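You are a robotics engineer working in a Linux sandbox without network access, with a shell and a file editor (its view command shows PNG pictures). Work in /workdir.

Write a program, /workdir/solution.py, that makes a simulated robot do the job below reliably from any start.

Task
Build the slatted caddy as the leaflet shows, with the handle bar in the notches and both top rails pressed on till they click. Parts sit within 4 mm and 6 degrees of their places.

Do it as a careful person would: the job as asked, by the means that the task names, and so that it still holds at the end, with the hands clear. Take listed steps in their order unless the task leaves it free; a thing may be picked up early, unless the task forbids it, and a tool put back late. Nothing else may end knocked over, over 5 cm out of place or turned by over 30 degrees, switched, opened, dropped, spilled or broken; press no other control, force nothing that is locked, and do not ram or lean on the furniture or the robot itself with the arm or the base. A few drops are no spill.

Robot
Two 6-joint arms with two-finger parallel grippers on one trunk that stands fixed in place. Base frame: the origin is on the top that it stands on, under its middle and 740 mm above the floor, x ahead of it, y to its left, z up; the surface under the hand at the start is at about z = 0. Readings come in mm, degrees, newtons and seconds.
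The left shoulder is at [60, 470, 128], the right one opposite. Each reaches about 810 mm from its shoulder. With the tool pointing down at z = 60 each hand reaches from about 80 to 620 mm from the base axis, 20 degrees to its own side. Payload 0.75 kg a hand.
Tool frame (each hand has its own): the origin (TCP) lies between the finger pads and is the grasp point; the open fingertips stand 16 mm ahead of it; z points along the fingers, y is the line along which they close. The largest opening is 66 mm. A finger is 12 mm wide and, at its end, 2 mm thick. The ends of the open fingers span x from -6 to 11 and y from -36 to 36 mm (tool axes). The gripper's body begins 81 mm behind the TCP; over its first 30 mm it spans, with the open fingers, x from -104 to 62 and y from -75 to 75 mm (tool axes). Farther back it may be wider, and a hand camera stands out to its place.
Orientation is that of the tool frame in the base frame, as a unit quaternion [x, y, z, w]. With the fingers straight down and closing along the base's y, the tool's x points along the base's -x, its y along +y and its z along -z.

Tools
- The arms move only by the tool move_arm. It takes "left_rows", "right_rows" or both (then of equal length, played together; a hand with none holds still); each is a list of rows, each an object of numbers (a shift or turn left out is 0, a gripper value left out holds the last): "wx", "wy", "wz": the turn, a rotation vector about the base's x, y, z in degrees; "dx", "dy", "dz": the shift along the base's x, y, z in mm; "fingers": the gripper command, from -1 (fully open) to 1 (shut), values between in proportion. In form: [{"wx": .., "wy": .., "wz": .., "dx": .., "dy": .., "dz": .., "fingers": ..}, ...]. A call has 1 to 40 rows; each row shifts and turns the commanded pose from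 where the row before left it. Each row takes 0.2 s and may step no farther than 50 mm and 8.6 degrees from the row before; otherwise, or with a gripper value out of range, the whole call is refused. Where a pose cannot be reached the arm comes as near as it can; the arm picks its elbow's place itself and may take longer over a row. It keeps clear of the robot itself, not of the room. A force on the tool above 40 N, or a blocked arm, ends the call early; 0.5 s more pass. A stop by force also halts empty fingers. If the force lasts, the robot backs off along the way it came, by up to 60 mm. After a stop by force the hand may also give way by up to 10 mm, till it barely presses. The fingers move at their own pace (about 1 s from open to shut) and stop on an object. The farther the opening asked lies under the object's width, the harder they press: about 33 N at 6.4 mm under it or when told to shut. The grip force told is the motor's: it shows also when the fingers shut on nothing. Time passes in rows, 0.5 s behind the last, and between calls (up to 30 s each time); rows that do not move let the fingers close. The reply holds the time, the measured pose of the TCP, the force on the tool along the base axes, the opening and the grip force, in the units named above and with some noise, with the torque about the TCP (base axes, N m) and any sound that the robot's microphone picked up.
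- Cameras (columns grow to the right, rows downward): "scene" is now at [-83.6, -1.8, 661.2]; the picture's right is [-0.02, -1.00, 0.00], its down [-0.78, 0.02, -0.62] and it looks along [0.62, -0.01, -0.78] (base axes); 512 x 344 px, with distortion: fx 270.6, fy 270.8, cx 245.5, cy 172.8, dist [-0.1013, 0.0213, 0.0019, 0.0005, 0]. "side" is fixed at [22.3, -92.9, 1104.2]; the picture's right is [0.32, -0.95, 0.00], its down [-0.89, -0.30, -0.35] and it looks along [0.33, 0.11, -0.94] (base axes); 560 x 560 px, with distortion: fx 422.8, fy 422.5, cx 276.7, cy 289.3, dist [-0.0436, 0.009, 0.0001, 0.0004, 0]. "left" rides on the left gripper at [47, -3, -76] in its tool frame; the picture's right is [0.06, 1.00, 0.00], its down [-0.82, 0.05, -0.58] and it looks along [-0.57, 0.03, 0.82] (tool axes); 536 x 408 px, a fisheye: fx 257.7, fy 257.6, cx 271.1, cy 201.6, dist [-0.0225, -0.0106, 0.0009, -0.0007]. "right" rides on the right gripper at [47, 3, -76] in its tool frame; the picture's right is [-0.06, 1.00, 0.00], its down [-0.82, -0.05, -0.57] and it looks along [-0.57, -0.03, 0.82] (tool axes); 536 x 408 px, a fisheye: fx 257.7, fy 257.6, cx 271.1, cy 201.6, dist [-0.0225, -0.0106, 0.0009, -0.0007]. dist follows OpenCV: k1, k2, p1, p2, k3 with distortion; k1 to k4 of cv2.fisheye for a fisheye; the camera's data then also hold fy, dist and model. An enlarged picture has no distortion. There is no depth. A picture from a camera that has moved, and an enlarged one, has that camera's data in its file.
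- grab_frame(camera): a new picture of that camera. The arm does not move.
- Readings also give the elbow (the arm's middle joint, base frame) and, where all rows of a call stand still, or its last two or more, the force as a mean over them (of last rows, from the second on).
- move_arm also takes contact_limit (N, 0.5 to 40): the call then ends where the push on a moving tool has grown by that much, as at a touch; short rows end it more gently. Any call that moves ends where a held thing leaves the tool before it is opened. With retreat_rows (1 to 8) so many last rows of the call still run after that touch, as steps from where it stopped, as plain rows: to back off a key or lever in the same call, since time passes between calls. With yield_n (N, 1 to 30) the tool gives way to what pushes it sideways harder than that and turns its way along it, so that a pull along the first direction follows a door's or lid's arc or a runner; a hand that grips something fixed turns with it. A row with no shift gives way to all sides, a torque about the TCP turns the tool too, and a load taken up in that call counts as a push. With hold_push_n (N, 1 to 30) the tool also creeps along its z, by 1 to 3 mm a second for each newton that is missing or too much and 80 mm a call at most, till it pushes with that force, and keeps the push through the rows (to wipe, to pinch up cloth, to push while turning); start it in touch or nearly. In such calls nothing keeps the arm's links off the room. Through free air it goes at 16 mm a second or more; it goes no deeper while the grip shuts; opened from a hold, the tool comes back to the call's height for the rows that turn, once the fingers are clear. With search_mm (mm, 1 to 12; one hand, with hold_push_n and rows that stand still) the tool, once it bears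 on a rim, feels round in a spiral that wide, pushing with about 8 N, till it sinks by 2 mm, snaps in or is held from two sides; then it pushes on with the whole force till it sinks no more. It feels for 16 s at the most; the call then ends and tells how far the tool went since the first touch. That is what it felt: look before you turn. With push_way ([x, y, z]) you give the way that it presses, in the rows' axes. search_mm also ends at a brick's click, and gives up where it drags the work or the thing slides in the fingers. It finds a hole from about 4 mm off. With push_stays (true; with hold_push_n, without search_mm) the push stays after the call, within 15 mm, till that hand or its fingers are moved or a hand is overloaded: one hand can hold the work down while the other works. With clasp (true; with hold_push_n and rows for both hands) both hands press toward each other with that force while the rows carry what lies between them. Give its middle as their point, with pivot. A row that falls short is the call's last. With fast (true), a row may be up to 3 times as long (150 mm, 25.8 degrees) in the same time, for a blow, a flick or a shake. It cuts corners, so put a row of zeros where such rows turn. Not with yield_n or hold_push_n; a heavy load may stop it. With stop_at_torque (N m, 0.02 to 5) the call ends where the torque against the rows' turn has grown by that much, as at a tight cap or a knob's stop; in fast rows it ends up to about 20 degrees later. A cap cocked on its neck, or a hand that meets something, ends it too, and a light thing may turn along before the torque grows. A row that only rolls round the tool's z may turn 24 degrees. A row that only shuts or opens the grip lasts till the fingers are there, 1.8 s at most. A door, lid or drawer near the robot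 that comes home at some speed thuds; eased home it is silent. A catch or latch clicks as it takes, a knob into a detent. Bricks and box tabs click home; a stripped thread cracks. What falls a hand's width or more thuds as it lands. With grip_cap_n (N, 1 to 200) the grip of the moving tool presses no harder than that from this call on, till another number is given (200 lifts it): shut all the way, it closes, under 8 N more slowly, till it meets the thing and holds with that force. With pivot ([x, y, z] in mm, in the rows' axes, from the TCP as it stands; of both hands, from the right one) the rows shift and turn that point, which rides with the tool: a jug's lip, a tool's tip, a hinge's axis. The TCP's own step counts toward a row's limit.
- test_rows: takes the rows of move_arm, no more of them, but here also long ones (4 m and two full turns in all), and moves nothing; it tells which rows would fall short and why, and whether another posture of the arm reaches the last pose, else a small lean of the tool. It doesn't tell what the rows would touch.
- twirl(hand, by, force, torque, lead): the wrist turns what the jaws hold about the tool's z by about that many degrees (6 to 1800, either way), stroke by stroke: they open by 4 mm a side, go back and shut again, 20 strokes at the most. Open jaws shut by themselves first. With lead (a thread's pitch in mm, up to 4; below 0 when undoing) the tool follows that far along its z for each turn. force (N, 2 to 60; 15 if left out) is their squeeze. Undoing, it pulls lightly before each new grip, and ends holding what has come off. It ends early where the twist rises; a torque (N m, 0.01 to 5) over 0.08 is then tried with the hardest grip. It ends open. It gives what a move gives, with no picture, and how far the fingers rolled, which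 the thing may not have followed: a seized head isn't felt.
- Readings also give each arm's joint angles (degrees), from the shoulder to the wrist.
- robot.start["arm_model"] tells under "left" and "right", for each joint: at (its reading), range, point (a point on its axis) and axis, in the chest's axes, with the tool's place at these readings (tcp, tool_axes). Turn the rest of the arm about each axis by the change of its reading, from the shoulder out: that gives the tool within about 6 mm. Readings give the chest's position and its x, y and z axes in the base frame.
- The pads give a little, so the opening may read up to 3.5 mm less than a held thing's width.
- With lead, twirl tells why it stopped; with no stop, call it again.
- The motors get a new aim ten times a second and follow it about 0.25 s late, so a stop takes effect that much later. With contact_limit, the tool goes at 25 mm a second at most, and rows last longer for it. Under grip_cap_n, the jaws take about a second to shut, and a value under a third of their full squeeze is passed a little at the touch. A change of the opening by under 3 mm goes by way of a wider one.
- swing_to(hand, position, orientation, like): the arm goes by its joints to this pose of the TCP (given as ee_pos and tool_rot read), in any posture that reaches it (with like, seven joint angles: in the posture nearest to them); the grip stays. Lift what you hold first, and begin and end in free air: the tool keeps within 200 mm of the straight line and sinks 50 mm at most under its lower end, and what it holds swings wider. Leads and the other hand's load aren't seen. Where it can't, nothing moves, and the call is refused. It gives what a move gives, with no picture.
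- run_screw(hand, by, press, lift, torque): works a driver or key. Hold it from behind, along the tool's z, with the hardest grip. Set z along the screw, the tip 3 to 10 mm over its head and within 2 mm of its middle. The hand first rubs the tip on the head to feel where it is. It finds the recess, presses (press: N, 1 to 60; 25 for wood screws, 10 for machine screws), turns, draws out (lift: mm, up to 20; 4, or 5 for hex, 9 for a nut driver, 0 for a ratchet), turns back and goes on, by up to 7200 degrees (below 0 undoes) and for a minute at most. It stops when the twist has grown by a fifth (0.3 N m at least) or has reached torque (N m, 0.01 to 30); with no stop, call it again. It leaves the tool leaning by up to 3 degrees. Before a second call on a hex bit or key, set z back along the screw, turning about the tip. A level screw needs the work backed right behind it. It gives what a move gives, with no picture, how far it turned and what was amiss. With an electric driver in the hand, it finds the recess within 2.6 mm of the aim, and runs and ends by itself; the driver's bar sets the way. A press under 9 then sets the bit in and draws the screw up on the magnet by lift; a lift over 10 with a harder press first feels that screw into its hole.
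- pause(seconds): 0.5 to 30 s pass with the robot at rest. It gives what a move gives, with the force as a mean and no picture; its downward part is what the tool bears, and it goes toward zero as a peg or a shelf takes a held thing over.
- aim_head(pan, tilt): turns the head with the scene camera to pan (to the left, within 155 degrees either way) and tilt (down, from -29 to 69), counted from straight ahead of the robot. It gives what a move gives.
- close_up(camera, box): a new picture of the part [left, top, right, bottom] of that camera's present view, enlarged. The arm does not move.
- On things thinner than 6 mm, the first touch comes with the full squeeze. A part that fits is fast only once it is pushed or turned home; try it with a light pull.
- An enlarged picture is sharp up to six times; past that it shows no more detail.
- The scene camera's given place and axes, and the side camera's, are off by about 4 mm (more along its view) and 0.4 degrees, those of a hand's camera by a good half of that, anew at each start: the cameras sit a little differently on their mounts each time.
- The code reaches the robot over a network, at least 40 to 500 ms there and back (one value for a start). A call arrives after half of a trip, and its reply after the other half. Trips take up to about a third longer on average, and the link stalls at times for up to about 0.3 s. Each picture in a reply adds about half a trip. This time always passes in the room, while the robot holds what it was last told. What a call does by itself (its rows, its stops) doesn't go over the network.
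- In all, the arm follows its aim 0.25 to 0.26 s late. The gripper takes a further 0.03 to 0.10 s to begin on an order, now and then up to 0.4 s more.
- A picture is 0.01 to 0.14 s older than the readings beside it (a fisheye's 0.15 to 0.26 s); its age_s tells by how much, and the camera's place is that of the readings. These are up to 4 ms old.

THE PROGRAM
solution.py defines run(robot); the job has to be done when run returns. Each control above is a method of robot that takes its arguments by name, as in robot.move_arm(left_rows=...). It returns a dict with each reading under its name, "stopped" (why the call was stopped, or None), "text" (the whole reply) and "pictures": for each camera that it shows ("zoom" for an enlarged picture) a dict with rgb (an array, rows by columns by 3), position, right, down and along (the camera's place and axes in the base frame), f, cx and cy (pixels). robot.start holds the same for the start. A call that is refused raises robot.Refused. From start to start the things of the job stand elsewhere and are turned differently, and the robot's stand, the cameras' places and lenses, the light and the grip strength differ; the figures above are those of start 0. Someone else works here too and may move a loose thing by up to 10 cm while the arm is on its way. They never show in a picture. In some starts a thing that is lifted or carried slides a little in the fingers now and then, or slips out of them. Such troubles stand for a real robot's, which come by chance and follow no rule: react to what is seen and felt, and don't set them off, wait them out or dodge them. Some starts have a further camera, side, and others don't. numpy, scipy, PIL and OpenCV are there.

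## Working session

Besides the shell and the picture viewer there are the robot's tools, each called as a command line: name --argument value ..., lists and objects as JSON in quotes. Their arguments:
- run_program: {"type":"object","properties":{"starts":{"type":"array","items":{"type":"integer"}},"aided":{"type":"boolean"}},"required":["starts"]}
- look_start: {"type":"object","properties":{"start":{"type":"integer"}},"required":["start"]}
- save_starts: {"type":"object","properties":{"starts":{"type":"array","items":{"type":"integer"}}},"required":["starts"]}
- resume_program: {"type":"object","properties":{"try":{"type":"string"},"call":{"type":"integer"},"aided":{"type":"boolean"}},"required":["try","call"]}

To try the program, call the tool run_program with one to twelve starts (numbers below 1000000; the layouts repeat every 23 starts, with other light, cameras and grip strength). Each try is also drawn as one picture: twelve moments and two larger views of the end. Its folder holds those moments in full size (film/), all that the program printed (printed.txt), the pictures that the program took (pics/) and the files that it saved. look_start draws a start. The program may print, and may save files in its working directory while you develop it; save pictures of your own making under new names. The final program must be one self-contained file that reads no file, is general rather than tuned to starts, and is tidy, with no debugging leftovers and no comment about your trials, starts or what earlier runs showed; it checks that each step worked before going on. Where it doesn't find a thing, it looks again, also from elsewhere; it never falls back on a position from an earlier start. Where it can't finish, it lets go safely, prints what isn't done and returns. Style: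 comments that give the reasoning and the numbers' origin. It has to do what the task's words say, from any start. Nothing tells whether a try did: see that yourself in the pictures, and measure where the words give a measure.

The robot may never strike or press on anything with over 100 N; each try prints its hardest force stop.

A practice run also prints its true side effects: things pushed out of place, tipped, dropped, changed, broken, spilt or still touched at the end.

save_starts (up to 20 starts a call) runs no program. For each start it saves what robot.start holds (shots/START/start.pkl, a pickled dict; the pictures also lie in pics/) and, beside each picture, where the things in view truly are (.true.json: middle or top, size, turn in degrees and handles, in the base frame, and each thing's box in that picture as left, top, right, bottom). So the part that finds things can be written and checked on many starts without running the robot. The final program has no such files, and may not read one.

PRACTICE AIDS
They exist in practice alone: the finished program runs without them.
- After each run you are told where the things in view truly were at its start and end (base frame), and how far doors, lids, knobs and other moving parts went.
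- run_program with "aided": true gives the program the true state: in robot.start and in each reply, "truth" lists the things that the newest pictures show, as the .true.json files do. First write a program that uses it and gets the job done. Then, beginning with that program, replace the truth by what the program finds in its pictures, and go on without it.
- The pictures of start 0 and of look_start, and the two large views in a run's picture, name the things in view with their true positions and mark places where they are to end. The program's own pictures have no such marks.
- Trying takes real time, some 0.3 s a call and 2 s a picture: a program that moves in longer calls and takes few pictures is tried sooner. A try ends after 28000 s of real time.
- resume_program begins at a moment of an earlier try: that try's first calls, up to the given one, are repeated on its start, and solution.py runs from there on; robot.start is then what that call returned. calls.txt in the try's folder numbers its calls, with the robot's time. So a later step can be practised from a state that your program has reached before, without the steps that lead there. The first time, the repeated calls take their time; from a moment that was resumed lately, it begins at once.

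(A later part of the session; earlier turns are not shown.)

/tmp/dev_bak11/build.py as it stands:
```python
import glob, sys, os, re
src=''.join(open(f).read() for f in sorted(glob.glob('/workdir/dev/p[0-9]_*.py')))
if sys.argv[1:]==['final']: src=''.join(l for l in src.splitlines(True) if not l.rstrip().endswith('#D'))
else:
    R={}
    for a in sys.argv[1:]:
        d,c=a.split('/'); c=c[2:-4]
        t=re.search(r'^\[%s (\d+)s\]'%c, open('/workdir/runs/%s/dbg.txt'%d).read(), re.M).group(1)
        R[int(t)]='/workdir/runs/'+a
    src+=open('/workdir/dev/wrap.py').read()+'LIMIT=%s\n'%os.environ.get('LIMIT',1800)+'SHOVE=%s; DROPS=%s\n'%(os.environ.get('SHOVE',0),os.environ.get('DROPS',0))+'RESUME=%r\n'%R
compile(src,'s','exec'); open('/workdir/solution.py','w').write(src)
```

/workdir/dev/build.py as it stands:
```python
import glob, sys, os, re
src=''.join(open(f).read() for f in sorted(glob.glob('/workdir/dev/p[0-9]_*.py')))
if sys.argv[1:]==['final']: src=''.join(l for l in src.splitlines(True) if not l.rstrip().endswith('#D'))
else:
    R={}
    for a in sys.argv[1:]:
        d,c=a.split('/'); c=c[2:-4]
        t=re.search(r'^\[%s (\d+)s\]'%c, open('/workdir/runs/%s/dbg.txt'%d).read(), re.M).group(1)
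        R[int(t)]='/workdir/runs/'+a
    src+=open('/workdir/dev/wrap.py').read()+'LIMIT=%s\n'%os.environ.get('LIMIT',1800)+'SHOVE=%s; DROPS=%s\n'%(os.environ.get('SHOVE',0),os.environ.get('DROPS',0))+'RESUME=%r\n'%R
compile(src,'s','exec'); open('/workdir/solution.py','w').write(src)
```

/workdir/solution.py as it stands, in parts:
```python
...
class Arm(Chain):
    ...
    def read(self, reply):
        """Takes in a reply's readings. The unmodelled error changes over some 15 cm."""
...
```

View /tmp/ends038.png

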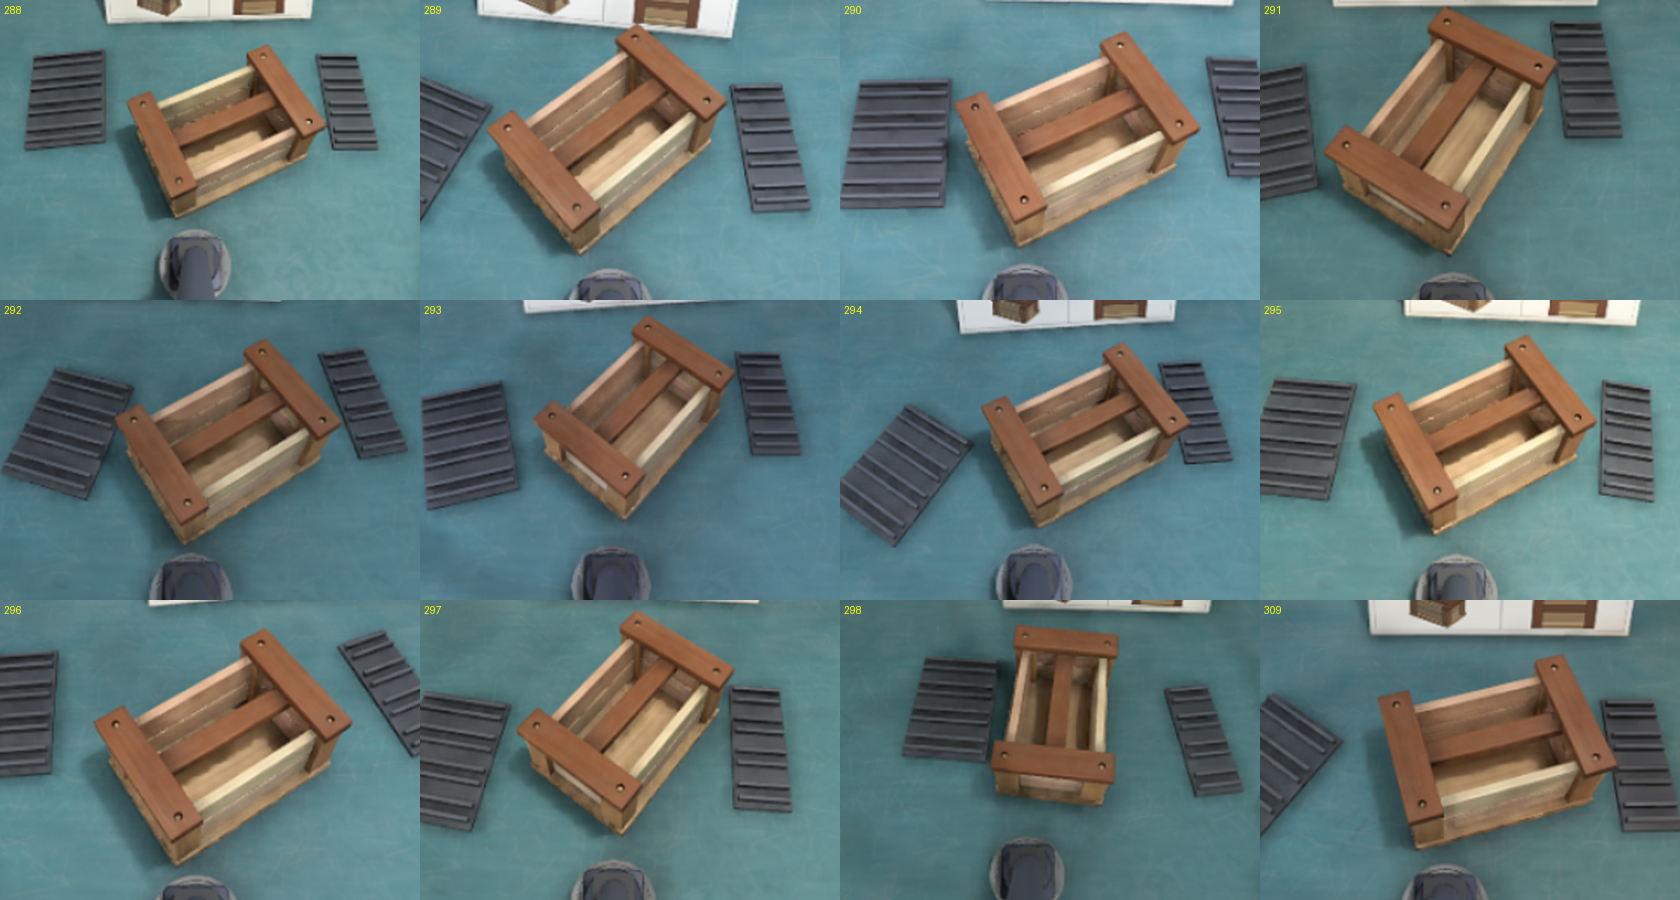

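```bash
cd /workdir && echo "--- file access / truth / debugging:" && grep -nE "open\(|truth|pickle|\.load|\.save|imread|imwrite|#D|TODO|dbg|os\.|sys\." solution.py; echo "--- imports:"; grep -nE "^(import|from) " solution.py; echo "--- words on trials:"; grep -niE "trial|earlier run|practice|start [0-9]|starts|tuned|observed|was seen|in runs|layout" solution.py; echo "--- prints:"; grep -n "print(" solution.py; python -m pyflakes solution.py 2>&1 | head; sed -n 1,60p solution.py
```

```text
--- file access / truth / debugging:
930:        if self.load and self.load not in skip:
931:            parts.append((tool @ self.load.local(), fill(self.load.shape.boxes, 14), 0))
937:            if owner is None or owner not in (self, self.load, *skip):
1455:        if not arm.load and arm.opening < 60:
1490:        part, was = arm.load, arm.load.local()
1503:            part = arm.load
1728:                                 [] if arm.load else [part], 20) for arm in self.arms):
1802:            if count > 2 and not arm.load:
1866:        part, taker = giver.load, self.other(giver)
1911:        part = arm.load
1933:        if arm.load and arm.force[2] < -7:  # a part weighs under 1 N, the caddy some 10
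1936:            self.lose(arm.load)
1981:        part, hover = arm.load, seat.mouth + 5
2002:            rest = self.offset(arm.load, place)[2] - height
2008:        part = arm.load
2024:        part = arm.load
2038:        part = arm.load
2058:        begun = self.built() or any(arm.load for arm in self.arms)
2064:            if arm.load is parts[0]:
2065:                grip = inv(arm.load.local())
2067:                    if self.can_put(arm, arm.load, grip, place):
2070:            if arm.load:
2092:            if arm.load and arm.opening < 5:
2093:                self.lose(arm.load)
2094:        for arm in sorted(self.arms, key=lambda one: one.load is not None):
2097:                if not arm.load:
2106:            if arm.load:
--- imports:
8:import re
9:from itertools import permutations, product
11:import cv2
12:import numpy as np
13:from scipy.spatial.transform import Rotation
--- words on trials:
396:        """The best step of the errors, by narrowing in from 48 starts, as the nearest edges
--- prints:
2130:                    return print("The caddy is built.")
2136:                print(f"Setback: {trouble}.")
2146:                print(f"While clearing the hands: {trouble}.")
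2148:        print(f"Not done. Not in place: {missing}." if missing else "Not done: the last check.")
python3.13: No module named pyflakes
"""Builds the slatted caddy: eight slats, the handle bar and two top rails.

The fits are tight (a 12 mm slat in a 13.3 mm groove) and the arms' readings are off by up to
a centimetre, so all aiming is done by sight. One Kalman filter holds the places of the parts
together with the errors of the arms and cameras; each picture updates it by matching the
edges of simple box models. Lengths are in mm, angles in degrees, forces in N.
"""
import re
from itertools import permutations, product

import cv2
import numpy as np
from scipy.spatial.transform import Rotation

X, Y, Z = np.eye(3)


# ------------------------------------------------------------------------------------ poses

def pose(place=(0, 0, 0), turn=(0, 0, 0)):
    """4 x 4 pose of a place and a rotation vector. Like all below, it works on stacks too."""
    place, turn = np.broadcast_arrays(np.asarray(place, float), np.asarray(turn, float))
    m = np.zeros(place.shape[:-1] + (4, 4))
    rotation = Rotation.from_rotvec(turn.reshape(-1, 3).copy(), degrees=True)
    m[..., :3, :3] = rotation.as_matrix().reshape(place.shape + (3,))
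    m[..., :3, 3] = place
    m[..., 3, 3] = 1
    return m


def about(axis, degrees):
    return pose(turn=np.multiply.outer(degrees, axis))


def inv(m):
    return np.linalg.inv(m)


def moved(m, points):
    return points @ np.swapaxes(m[..., :3, :3], -1, -2) + m[..., None, :3, 3]


def change(a, b):
    """Shift and rotation vector, in the common axes, that take pose a to pose b."""
    turn = Rotation.from_matrix(b[:3, :3] @ a[:3, :3].T).as_rotvec(degrees=True)
    return np.r_[b[:3, 3] - a[:3, 3], turn]


def changed(a, step):
    """The reverse of change()."""
    m = pose(turn=step[..., 3:]) @ a
    m[..., :3, 3] = a[..., :3, 3] + step[..., :3]
    return m


def on_table(x, y, yaw):
    x, y, yaw = np.broadcast_arrays(x, y, yaw)
    return pose(np.stack([x, y, 0 * x], -1), np.multiply.outer(yaw, Z))
```

```bash
cd /workdir && sed -n 394,400p solution.py && python - <<'EOF'
import ast, io, tokenize
src=open('solution.py').read()
items=[]
for t in tokenize.generate_tokens(io.StringIO(src).readline):
    if t.type==tokenize.COMMENT and '-----' not in t.string: items.append((t.start[0],t.string))
for n in ast.walk(ast.parse(src)):
    if isinstance(n,(ast.FunctionDef,ast.ClassDef)):
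        d=ast.get_docstring(n)
        if d: items.append((n.lineno,n.name+': '+' '.join(d.split())))
for l,s in sorted(items): print(l,s)
EOF
```

```text
    def search(self, error, spread):
        """The best step of the errors, by narrowing in from 48 starts, as the nearest edges
        need not be the right ones. Only the eight ways that move the edges most are tried."""
        ways = np.linalg.svd(self.slopes, full_matrices=False)[2][:8]
        slopes, before = self.slopes @ ways.T, ways @ error
        steps = spread * np.random.default_rng(0).normal(size=(48, len(ways)))
20 pose: 4 x 4 pose of a place and a rotation vector. Like all below, it works on stacks too.
43 change: Shift and rotation vector, in the common axes, that take pose a to pose b.
49 changed: The reverse of change().
65 backed: A tool pose drawn back along its fingers.
100 box: Low and high corner from three spans; a single number is a span centred on zero.
105 fill: Points throughout the boxes, at most step apart.
111 distance: From each point to the nearest box; negative inside of one.
117 entry: How many ray lengths from start each ray first enters a box (inf if never).
124 Shape: A union of boxes. A wooden one also has points along its outer edges, for matching.
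133 # in colour: wood does not stand out against it
147 # An outer edge has air in three of the four quadrants round it.
154 inner_points: Points just within its edges and throughout its main box.
158 outline: Per edge point: where the rounded edge shows from the eye, its outward direction, whether it faces the eye, and whether it is a rim (else a crease of two seen faces).
169 # The caddy, measured by fitting these models to close pictures. The base's origin is under
170 # its plate, each other part's in its middle; x runs along the length and z up.
184 # A post is its core and the cheeks of the grooves in its two inner faces.
198 # where a holder's four slats stand, along its y
216 # An A3 sheet, from the middle of its lower edge; the thickness stands for its prop.
220 # with the error of its place
221 # the part of it on which things may lie
223 # The robot, read off pictures of it; only good enough to tell what it hides or would hit.
233 finger_shape: The two tapering fingers as stairs: z span, x span, and y span beyond the pad.
243 # From the start's arm model: the elbow is 300 along and 60 across the upper arm, the forearm
244 # is 300 long, and the TCP 199.8 beyond the wrist.
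247 # the tool pointing straight down
250 Chain: Forward and inverse kinematics of one arm, elbow up and wrist bent down.
254 # the left arm's roll joints are mirrored
257 links: Frames of the upper arm, the forearm and the tool.
268 wrist: The wrist's place, from the shoulder.
272 solve: Joint angles for a tool pose; too far a pose gives a straight elbow, out of range.
288 joint_room: Degrees left to the nearest joint limit.
295 Picture: An enlarged, hence undistorted, picture. camera.at() gives the camera's true pose.
304 # Wood is the only warm thing on the teal table, in sun and in shade alike.
309 pixels: Of points in the camera's frame.
319 steps: The four clearest edges within reach along each normal: offsets and strengths (0..1). A free rim, which has no wood behind it, must be a fall in warmth. That ignores shadows and grain. Any other edge is wood on wood and may be a step of either kind and sign.
337 # Grain and noise change by about 1 % a pixel, a clear edge by 6 % or more.
344 Edges: The model edges that a picture should show, and the steps found near each point.
351 # for the slopes, by each independent error in turn
370 # An edge is left out where something nearer crowds it, or where the rim of other
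371 # wood runs close behind it: the two would be mixed up.
387 pull: For points shifted along their normals: how well a step lies within slack (mm) of each, where it lies, and that slack in pixels.
395 search: The best step of the errors, by narrowing in from 48 starts, as the nearest edges need not be the right ones. Only the eight ways that move the edges most are tried.
405 # Points along one edge are not independent: a third of them count.
413 refine: Least-squares step of the errors, and the information that the picture gives.
418 # Light on the bevel shifts a whole edge by some tenths of a mm, least so a free rim.
431 support: The share of these points' rims that the picture bears out (NaN if there are few).
437 # A short edge tells nearly as much as a long one.
442 cast: Along the sight lines through the points: where the first body is met (1 is at the point, inf nowhere), and whether that body is warm in colour.
465 woodiness: From -1 to 1. Grey is about 0.25 warmer than the table, the palest wood 0.35.
470 Thing: Anything with an uncertain pose: a nominal pose on a parent (None is the table), and six errors in the parent's axes that live in the world's state.
478 # in the last picture that it was matched in
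479 # once it is lost
487 loosen: Allows for shifts along and turns about its own axes; in a hand, the tool's.
509 World: The Kalman filter over all errors, and the bodies that hide and block.
515 # rails heard to snap on, less those heard to pop off
528 loosen: spread holds a sigma for each error, or a row for each way in which they change.
533 forget: Lets the errors fade to the share keep, towards a fresh spread of sigmas.
540 bodies: Owner, pose and shape of all that is known to be there.
549 fit: Matches the things' edges in the picture. Returns the share of their rims that is found, and takes the fit into the state if that share is at least least.
554 # in standard deviations
574 track: Fits a thing that may have moved by one of these spreads. A wider one offers more false edges, so it has to explain the pictures clearly better. Returns the support, which is NaN if the thing is hidden; below least, nothing is learnt. A false match in one picture would spoil the next, so both orders are tried. With the wider spreads the arm is doubted too: in a new posture it can be a centimetre from where the filter has it.
583 # a pose that hides the thing from a picture gains nothing by that
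603 group: The wooden things that move as one with this thing.
607 expect: Per pixel: the depth of the known body that shows (inf if none does), whether that is wooden, whether a stray part could be told there, and how much warmer than the table it is. None can be told beyond the table, before the leaflet with its pictures of the parts, or before the robot, whose model is rough.
630 tint: Per pixel, how much warmer than the table it is; NaN where a known body shows.
635 guesses: Poses on the table, best first, that put the inner points on evidence (-1..1) and the outer ones off it.
648 # of 1.5 for a thing in full view
654 guess_wood: Likely poses of a lost thing with these inner points, lying turned by rest.
665 guess_leaflet: The leaflet is only an obstacle. Its lower part, which stands out against the table, places it well enough. It faces the robot, and wood before it says nothing.
678 Clues: The wood and the edges in a picture that nothing known explains.
686 # A plane's inverse depth is linear in the picture, so any bend in it is a known edge.
691 # Doubling a gradient's angle makes it the same for both signs of a step.
697 blur: By so many mm on the table.
702 places: Random places not far over the table, most of them where the clues are.
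711 score: In square mm of unexplained wood; a mm of clear edge counts as 12.
732 FallenSearch: Looks for a part that may lie anyhow: on the table, or on or against other things. A candidate is a place (x, y), a yaw, a pitch and a roll; it is lowered until it rests on something, and scores for the clues that it explains.
738 # of the map of heights
747 # Points on the hull's six faces, each with its share of the area along its normal.
756 # not in a notch
762 # Slimmed by 2 mm, a part finds its way into a slot or up to a wall.
771 # things tend to lie low
773 guesses: Poses, best first, from many random walks uphill in ever sharper pictures. The favoured poses, in grooves or on pegs, are too narrow for a walk to find.
788 # Most steps change only some of the five numbers, as ridges are narrow.
802 shortlist: The best few of given poses, which may be some 3 mm apart.
808 distinct: The best few whose boxes differ by more than apart.
820 Trouble: A step did not work out; the builder looks round and tries again.
824 Fumble: A held part can't be used, and has to be laid down first.
837 levers: Gravity's lever on each joint, in link lengths.
844 sag: How far gravity holds each joint off its aim, from commands compared with readings.
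851 friction: How far each joint stops short of its aim. It grows with the joint's load.
856 # what joint offsets don't explain
857 # high and turned outwards: it hides no part
860 Arm: One arm: where it truly is, and moves that make up for its soft, sticky joints. q is the joints' reading and goal the reading that is wanted. The command is ahead of the goal by the sag, by lead (friction, the way each joint last went) and by a learnt trim.
870 # The task tells of 2 to 6 degrees at the hand; pictures put nearly all at the wrist.
884 read: Takes in a reply's readings. The unmodelled error changes over some 15 cm.
901 at: The tool's true pose.
906 joints: The reading at which the tool truly has this pose.
925 clearance: For each reading q, the room that would be left round the arm and its load.
934 # Fingertips may come close to the table.
943 rows: Rows from the present command through the poses, within a row's limits.
957 follow: Moves the goal through the path of readings. Returns why it was stopped, or None. When pressing, the arm may touch something, so nothing is learnt from where it ends.
967 # The motors' aims are only renewed once the command is 1 mm or 0.6 degrees away.
968 # A last flick of the roll joint renews them without moving the TCP.
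971 # two still rows let the wrist settle
982 resume: After a stop the command is the measured pose, or the nearest one on the rows' line.
992 swing: A move with an absolute command, which clears any error in keeping count of the rows.
1000 line: Readings along the straight way from the goal to a true pose, pace mm a row.
1010 glide: Follows a path through free air. Sag and friction leave a joint up to 1.5 degrees off; at 3 it has met something, or count of the command has been lost.
1020 route: Readings from the goal to q, and how many mm along the way each is: straight up by rise, over in joint space, bent by up at the shoulder and out at the wrist, and straight down by fall. A degree of turn counts as 5 mm.
1033 travel: A long move by the plainest route that keeps 20 mm from all things, or else by the freest. A rise of 75 mm takes a part that was just picked up over the caddy.
1041 # Where the ends themselves are tight, the way need be no freer near them.
1057 by_wrist: Steps of the wrist's joints that move a point of the tool frame by dx, dy and a yaw in a frame's axes. The big joints stick and jump by a millimetre or two; the wrist runs freely.
1065 settle: Brings a point of the tool frame to where this tool pose has it, within so many mm across a frame's z. The wrist does the last bit, which tilts the tool by under a degree.
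1080 lifted: The goals that lie so far straight above the present one.
1085 shift: Moves the goal up or down, whatever the tool touches.
1090 wriggle: Goes down by drop, and then by sink while a point of the tool frame swings round three times in a growing ellipse, up to sway across the fingers and half that along.
1101 push: Presses down till it takes this force, or by depth at most. The arm gives by 0.4 to 1.4 mm a newton, so that no step overshoots by much.
1113 refuses: Whether the robot's own check (reach, and keeping clear of itself) fails at reading q.
1122 # that one will have made way
1127 Seat: A part's place on the base. mouth is how far above it the part first meets the caddy.
1132 # the part that is in it, and that part's pose
1136 leaves_room: Whether a hand with this grip stays clear of the posts.
1144 leaflet_seats: The leaflet's steps 2 to 7; step 1 is the base itself.
1157 # Where along each part to grip it, best first. Off its middle, the hand's camera (47 mm to
1158 # the tool's +x) looks straight down on the nearer end.
1161 # spots beside the notch; any part can be gripped there from any side
1163 # the robot stops by itself at 40 N
1164 # height over the mouth from which the hand first looks
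1165 # of an approach, at which the room is checked
1167 # the cost of passing a part from hand to hand
1170 symmetries: Turns after which a part is the same.
1176 grip_at: The tool's pose on a part that reaches top above and below its middle. The fingertips go 26 mm deep, or end so much short of the underside.
1183 grips: Cost and tool pose, in the part's frame, of the grips with which it can be put in. A tilt along the part lengthens the reach.
1190 side_grips: Cost and tool pose of grips from all four long sides.
1204 any_grips: For a part that can't be taken as usual.
1207 # the bar's ends are narrower
1216 fit_together: Whether two hands can have these grips on one part. Each comes from its own side, so that they meet at about a right angle.
1227 onward_cost: The cost of the first of the other hand's ways whose grip fits together with this one.
1233 strain: Cost of a wrist place, from the shoulder. The arm is 606 long when straight, and grows shaky on the way there; close to its own foot the hand gets in the arm's way.
1240 crowding: Cost of a TCP place near the trunk, which the hand's body brushes at 95 mm.
1245 effort: Cost of reaching a tool pose, and the poses that much above it and behind it.
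1254 cheapest: Those of the ways (a cost comes first in each) that can be done, the cheapest first.
1259 open_for: An opening that leaves room for an error of 6 mm.
1266 # the part of a hand's picture that holds the work
1267 # the first one takes in the whole table
1268 # Spreads in mm and degrees, in a thing's own axes: x, y, z and the turns about them.
1269 # a thing on the table, as the search gives it
1270 # what the base may have shifted between two looks
1274 # the pads fix y and the turns about x and z
1281 # true matches bear out nine tenths of the rims or more, false ones two thirds
1282 # enough for a thing that is known to be about there
1283 # Scores of the search for a fallen part. Seams and shadows alone can add up to 2000.
1311 # ---- looking
1316 overview: Turns the head and takes its whole picture, which also tells where its camera is.
1324 scene_picture: From the head: a close-up of the things or round about a place, or the whole view.
1345 confirm: Takes the guessed pose that the pictures bear out best, if they do so well enough.
1356 find: Looks all over a picture for a thing that stands on the table as it should, and tries the best guesses up close.
1370 # what is on it may tell
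1376 likely_places: Where to look for a fallen part: where the head sees stray wood, and then in and behind the caddy, which hides things from the head.
1385 in_seats: Poses of a part that has dropped into its grooves or onto its pegs, at any depth.
1390 find_fallen: Looks for a part that may lie anyhow, with a hand's camera and the head's together: either alone can't tell how high it lies.
1393 # its holder may be what is missing
1410 lost: What is needed but not placed, big things first: they explain most of a picture.
1416 survey: With the hands out of the way: checks that all is where it was, and finds the rest.
1429 # Slats and bar were checked from close by as they went in, and nothing lifts them.
1442 # What is nowhere else may be half hidden under a fallen part.
1450 look_down: A picture from over a place, or from as near to that as the arm reaches with ease.
1460 calibrate: An arm's first look goes to the base, which can't be mistaken for anything else; the arm's error may at first be half of the slats' spacing.
1471 see: A look with the hand's camera at a thing that is to be gripped.
1487 watch: Measures the held part against the caddy. The hand's camera tells best how it lies sideways, the head's how high it is and how it tilts.
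1495 # Once it has slipped it may hide the base, and the hand may not fit between the posts.
1502 # the thinnest part reads 8.5 or more
1507 feel: Finds how a held part lies in the fingers, in which it may have slid or turned.
1511 # It may have swung right down, and slid as far as the pads still hold it.
1526 inspect: Checks a part in a holder or the caddy. A seat whose part lies amiss is open again.
1533 # a false match: it can't be that low
1535 # A rail that has not clicked rests 2 mm high.
1542 # the task allows 4 mm and 6 degrees
1544 is_fast: A rail must have been heard to snap on; the other parts just stand in their places.
1549 entered: The open seat in whose grooves or on whose pegs the part is, and its pose there.
1569 # ---- choosing
1580 spare: Parts of a kind that are not built in: first one in a hand, then those that lie about, the uppermost first, and of those in a holder the nearest to the robot.
1589 is_clear: Whether the hand can go through these poses, of which the last is the deepest.
1594 # Near its own foot or the trunk, the robot has limits of its own.
1600 # The last 4 mm are within the error of a fallen part's height, and are gone by feel.
1608 ways_in: Cost, seat and the part's pose on the base, for each way to put in a part so gripped.
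1617 usual_grips: Cost and grip, and the part's pose on the base, for all that this arm can put in.
1623 direct_pick: The easiest arm and grip that take a part and put it in, or None.
1633 second_grips: Like usual_grips, and also grips (with no pose) from which it is passed on again.
1642 relay_pick: The easiest arm and grip that take a part for the other hand to take over, or None.
1657 free_shifts: Cost and shift over the table, for those that take a part into nothing else. The more room a hand finds at the end, the cheaper.
1678 touches: Cost, arm, tool pose and depth of press with which shut fingers can slide a part: from behind it, or else by friction on its upper face, which works badly on a slope.
1698 nudging: The best arm, tool pose, depth of press and shift that slide a part, or None. A way that has been tried from this very place did not work.
1713 meeting: A pose in the air at which the left and the right hand can have these grips, or None. Both point down and inwards alike. Beyond the caddy is best, in case the part falls.
1732 awkwardness: For each pose of the base, the cost of reaching all seats that are still open.
1751 base_room: The room round the base's plate in each of these poses.
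1763 better_place: A step (see change) that slides the base to where the cost of reaching it is so much lower, or None.
1786 handholds: Cost, thing, tool pose on the base and width of the grips that can drag the caddy.
1795 sliding: The arm, thing, grip and width that take the base farthest along a step, and the base's pose there; or None.
1812 # ---- handling
1819 take_turn: Only one arm works at a time.
1824 close_on: Comes up to a thing along the fingers, looking twice, and shuts them on it.
1826 # The last look is from where the fingertips are just short of the thing.
1843 # the pads give by up to 3.5 mm
1848 # The pads centre the part and square it up; its place along them stays.
1864 pass_on: Passes the held part to the other hand.
1881 # If it has slid on the way, the passing is planned anew.
1891 nudge: Slides a fallen part that no hand can grip to where there is more room.
1909 set_down: Lays the held part on a free spot of the table, well away from its edges.
1927 withdraw: Straight up or back as far as the arm gets, and slowly while it is among things.
1933 # a part weighs under 1 N, the caddy some 10
1941 slide_base: Drags the caddy. It twists in the grip, so the head watches how it follows.
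1949 # in steps between two looks
1965 offset: Of a part from its place on the base: along, across and up; roll, pitch and yaw.
1970 gap: How far the part's higher end is above its place.
1975 holding: The tool's pose that holds the part so high over its place.
1979 enter: Lines the held part up just over its seat, and feels for the way in.
1988 # so small a correction is sure
1990 # The arm is a spring: 9 mm beyond the mouth, a part that is held up is pressed with
1991 # some 6 N, and the hand has come 2 to 5 mm of the way.
1993 # 12 mm deep it shows whether both ends are in: one that is held up tilts the part.
1998 sink: Goes on down till the held part is at this height or bears on something. Friction may hold the arm several mm short of its aim.
2006 lower: Takes a part that has entered the rest of the way, levelling it first.
2018 # takes the push off
2036 release: Lets go of a part that is down, and checks that it sits in its place.
2051 advance: Takes the next step: picks a part up, passes it on or puts it in.
2057 # Once the work has begun, the base is only slid if a seat is all but out of reach.
2072 # A part that lies about is cleared away first, even if it takes both hands. One on
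2073 # the base must not be walled in; elsewhere, taking the others may make room round it.
2086 # it may have been misjudged
2089 back_off: Takes both hands out of the way; a part that is still held comes along.
2101 # a sudden stop leaves the command unknown
2110 add_part: A part should take no more than three slides of the base, a pick and three passes.
2119 build: After a setback it looks round and goes on; after several it lays down what it holds, to start afresh with that part. The last look round checks the finished caddy.
```

```bash
cd /workdir && python - <<'EOF'
p='dev/p2_vision.py'
s=open(p).read()
old='''        """The best step of the errors, by narrowing in from 48 starts, as the nearest edges
        need not be the right ones. Only the eight ways that move the edges most are tried."""'''
new='''        """The best step of the errors, by narrowing in from 48 guesses, as the nearest edges
        need not be the right ones. Only the eight ways that move the edges most are tried."""'''
assert s.count(old)==1
open(p,'w').write(s.replace(old,new))
EOF
python dev/build.py final && diff /tmp/final_038.py solution.py; awk 'length>100' solution.py | wc -l; tail -6 solution.py
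```

```text
396c396
<         """The best step of the errors, by narrowing in from 48 starts, as the nearest edges
---
>         """The best step of the errors, by narrowing in from 48 guesses, as the nearest edges
0

def run(robot):
    builder = Builder(robot)
    for arm in builder.arms:
        arm.swing(PARK)
    builder.build()
```

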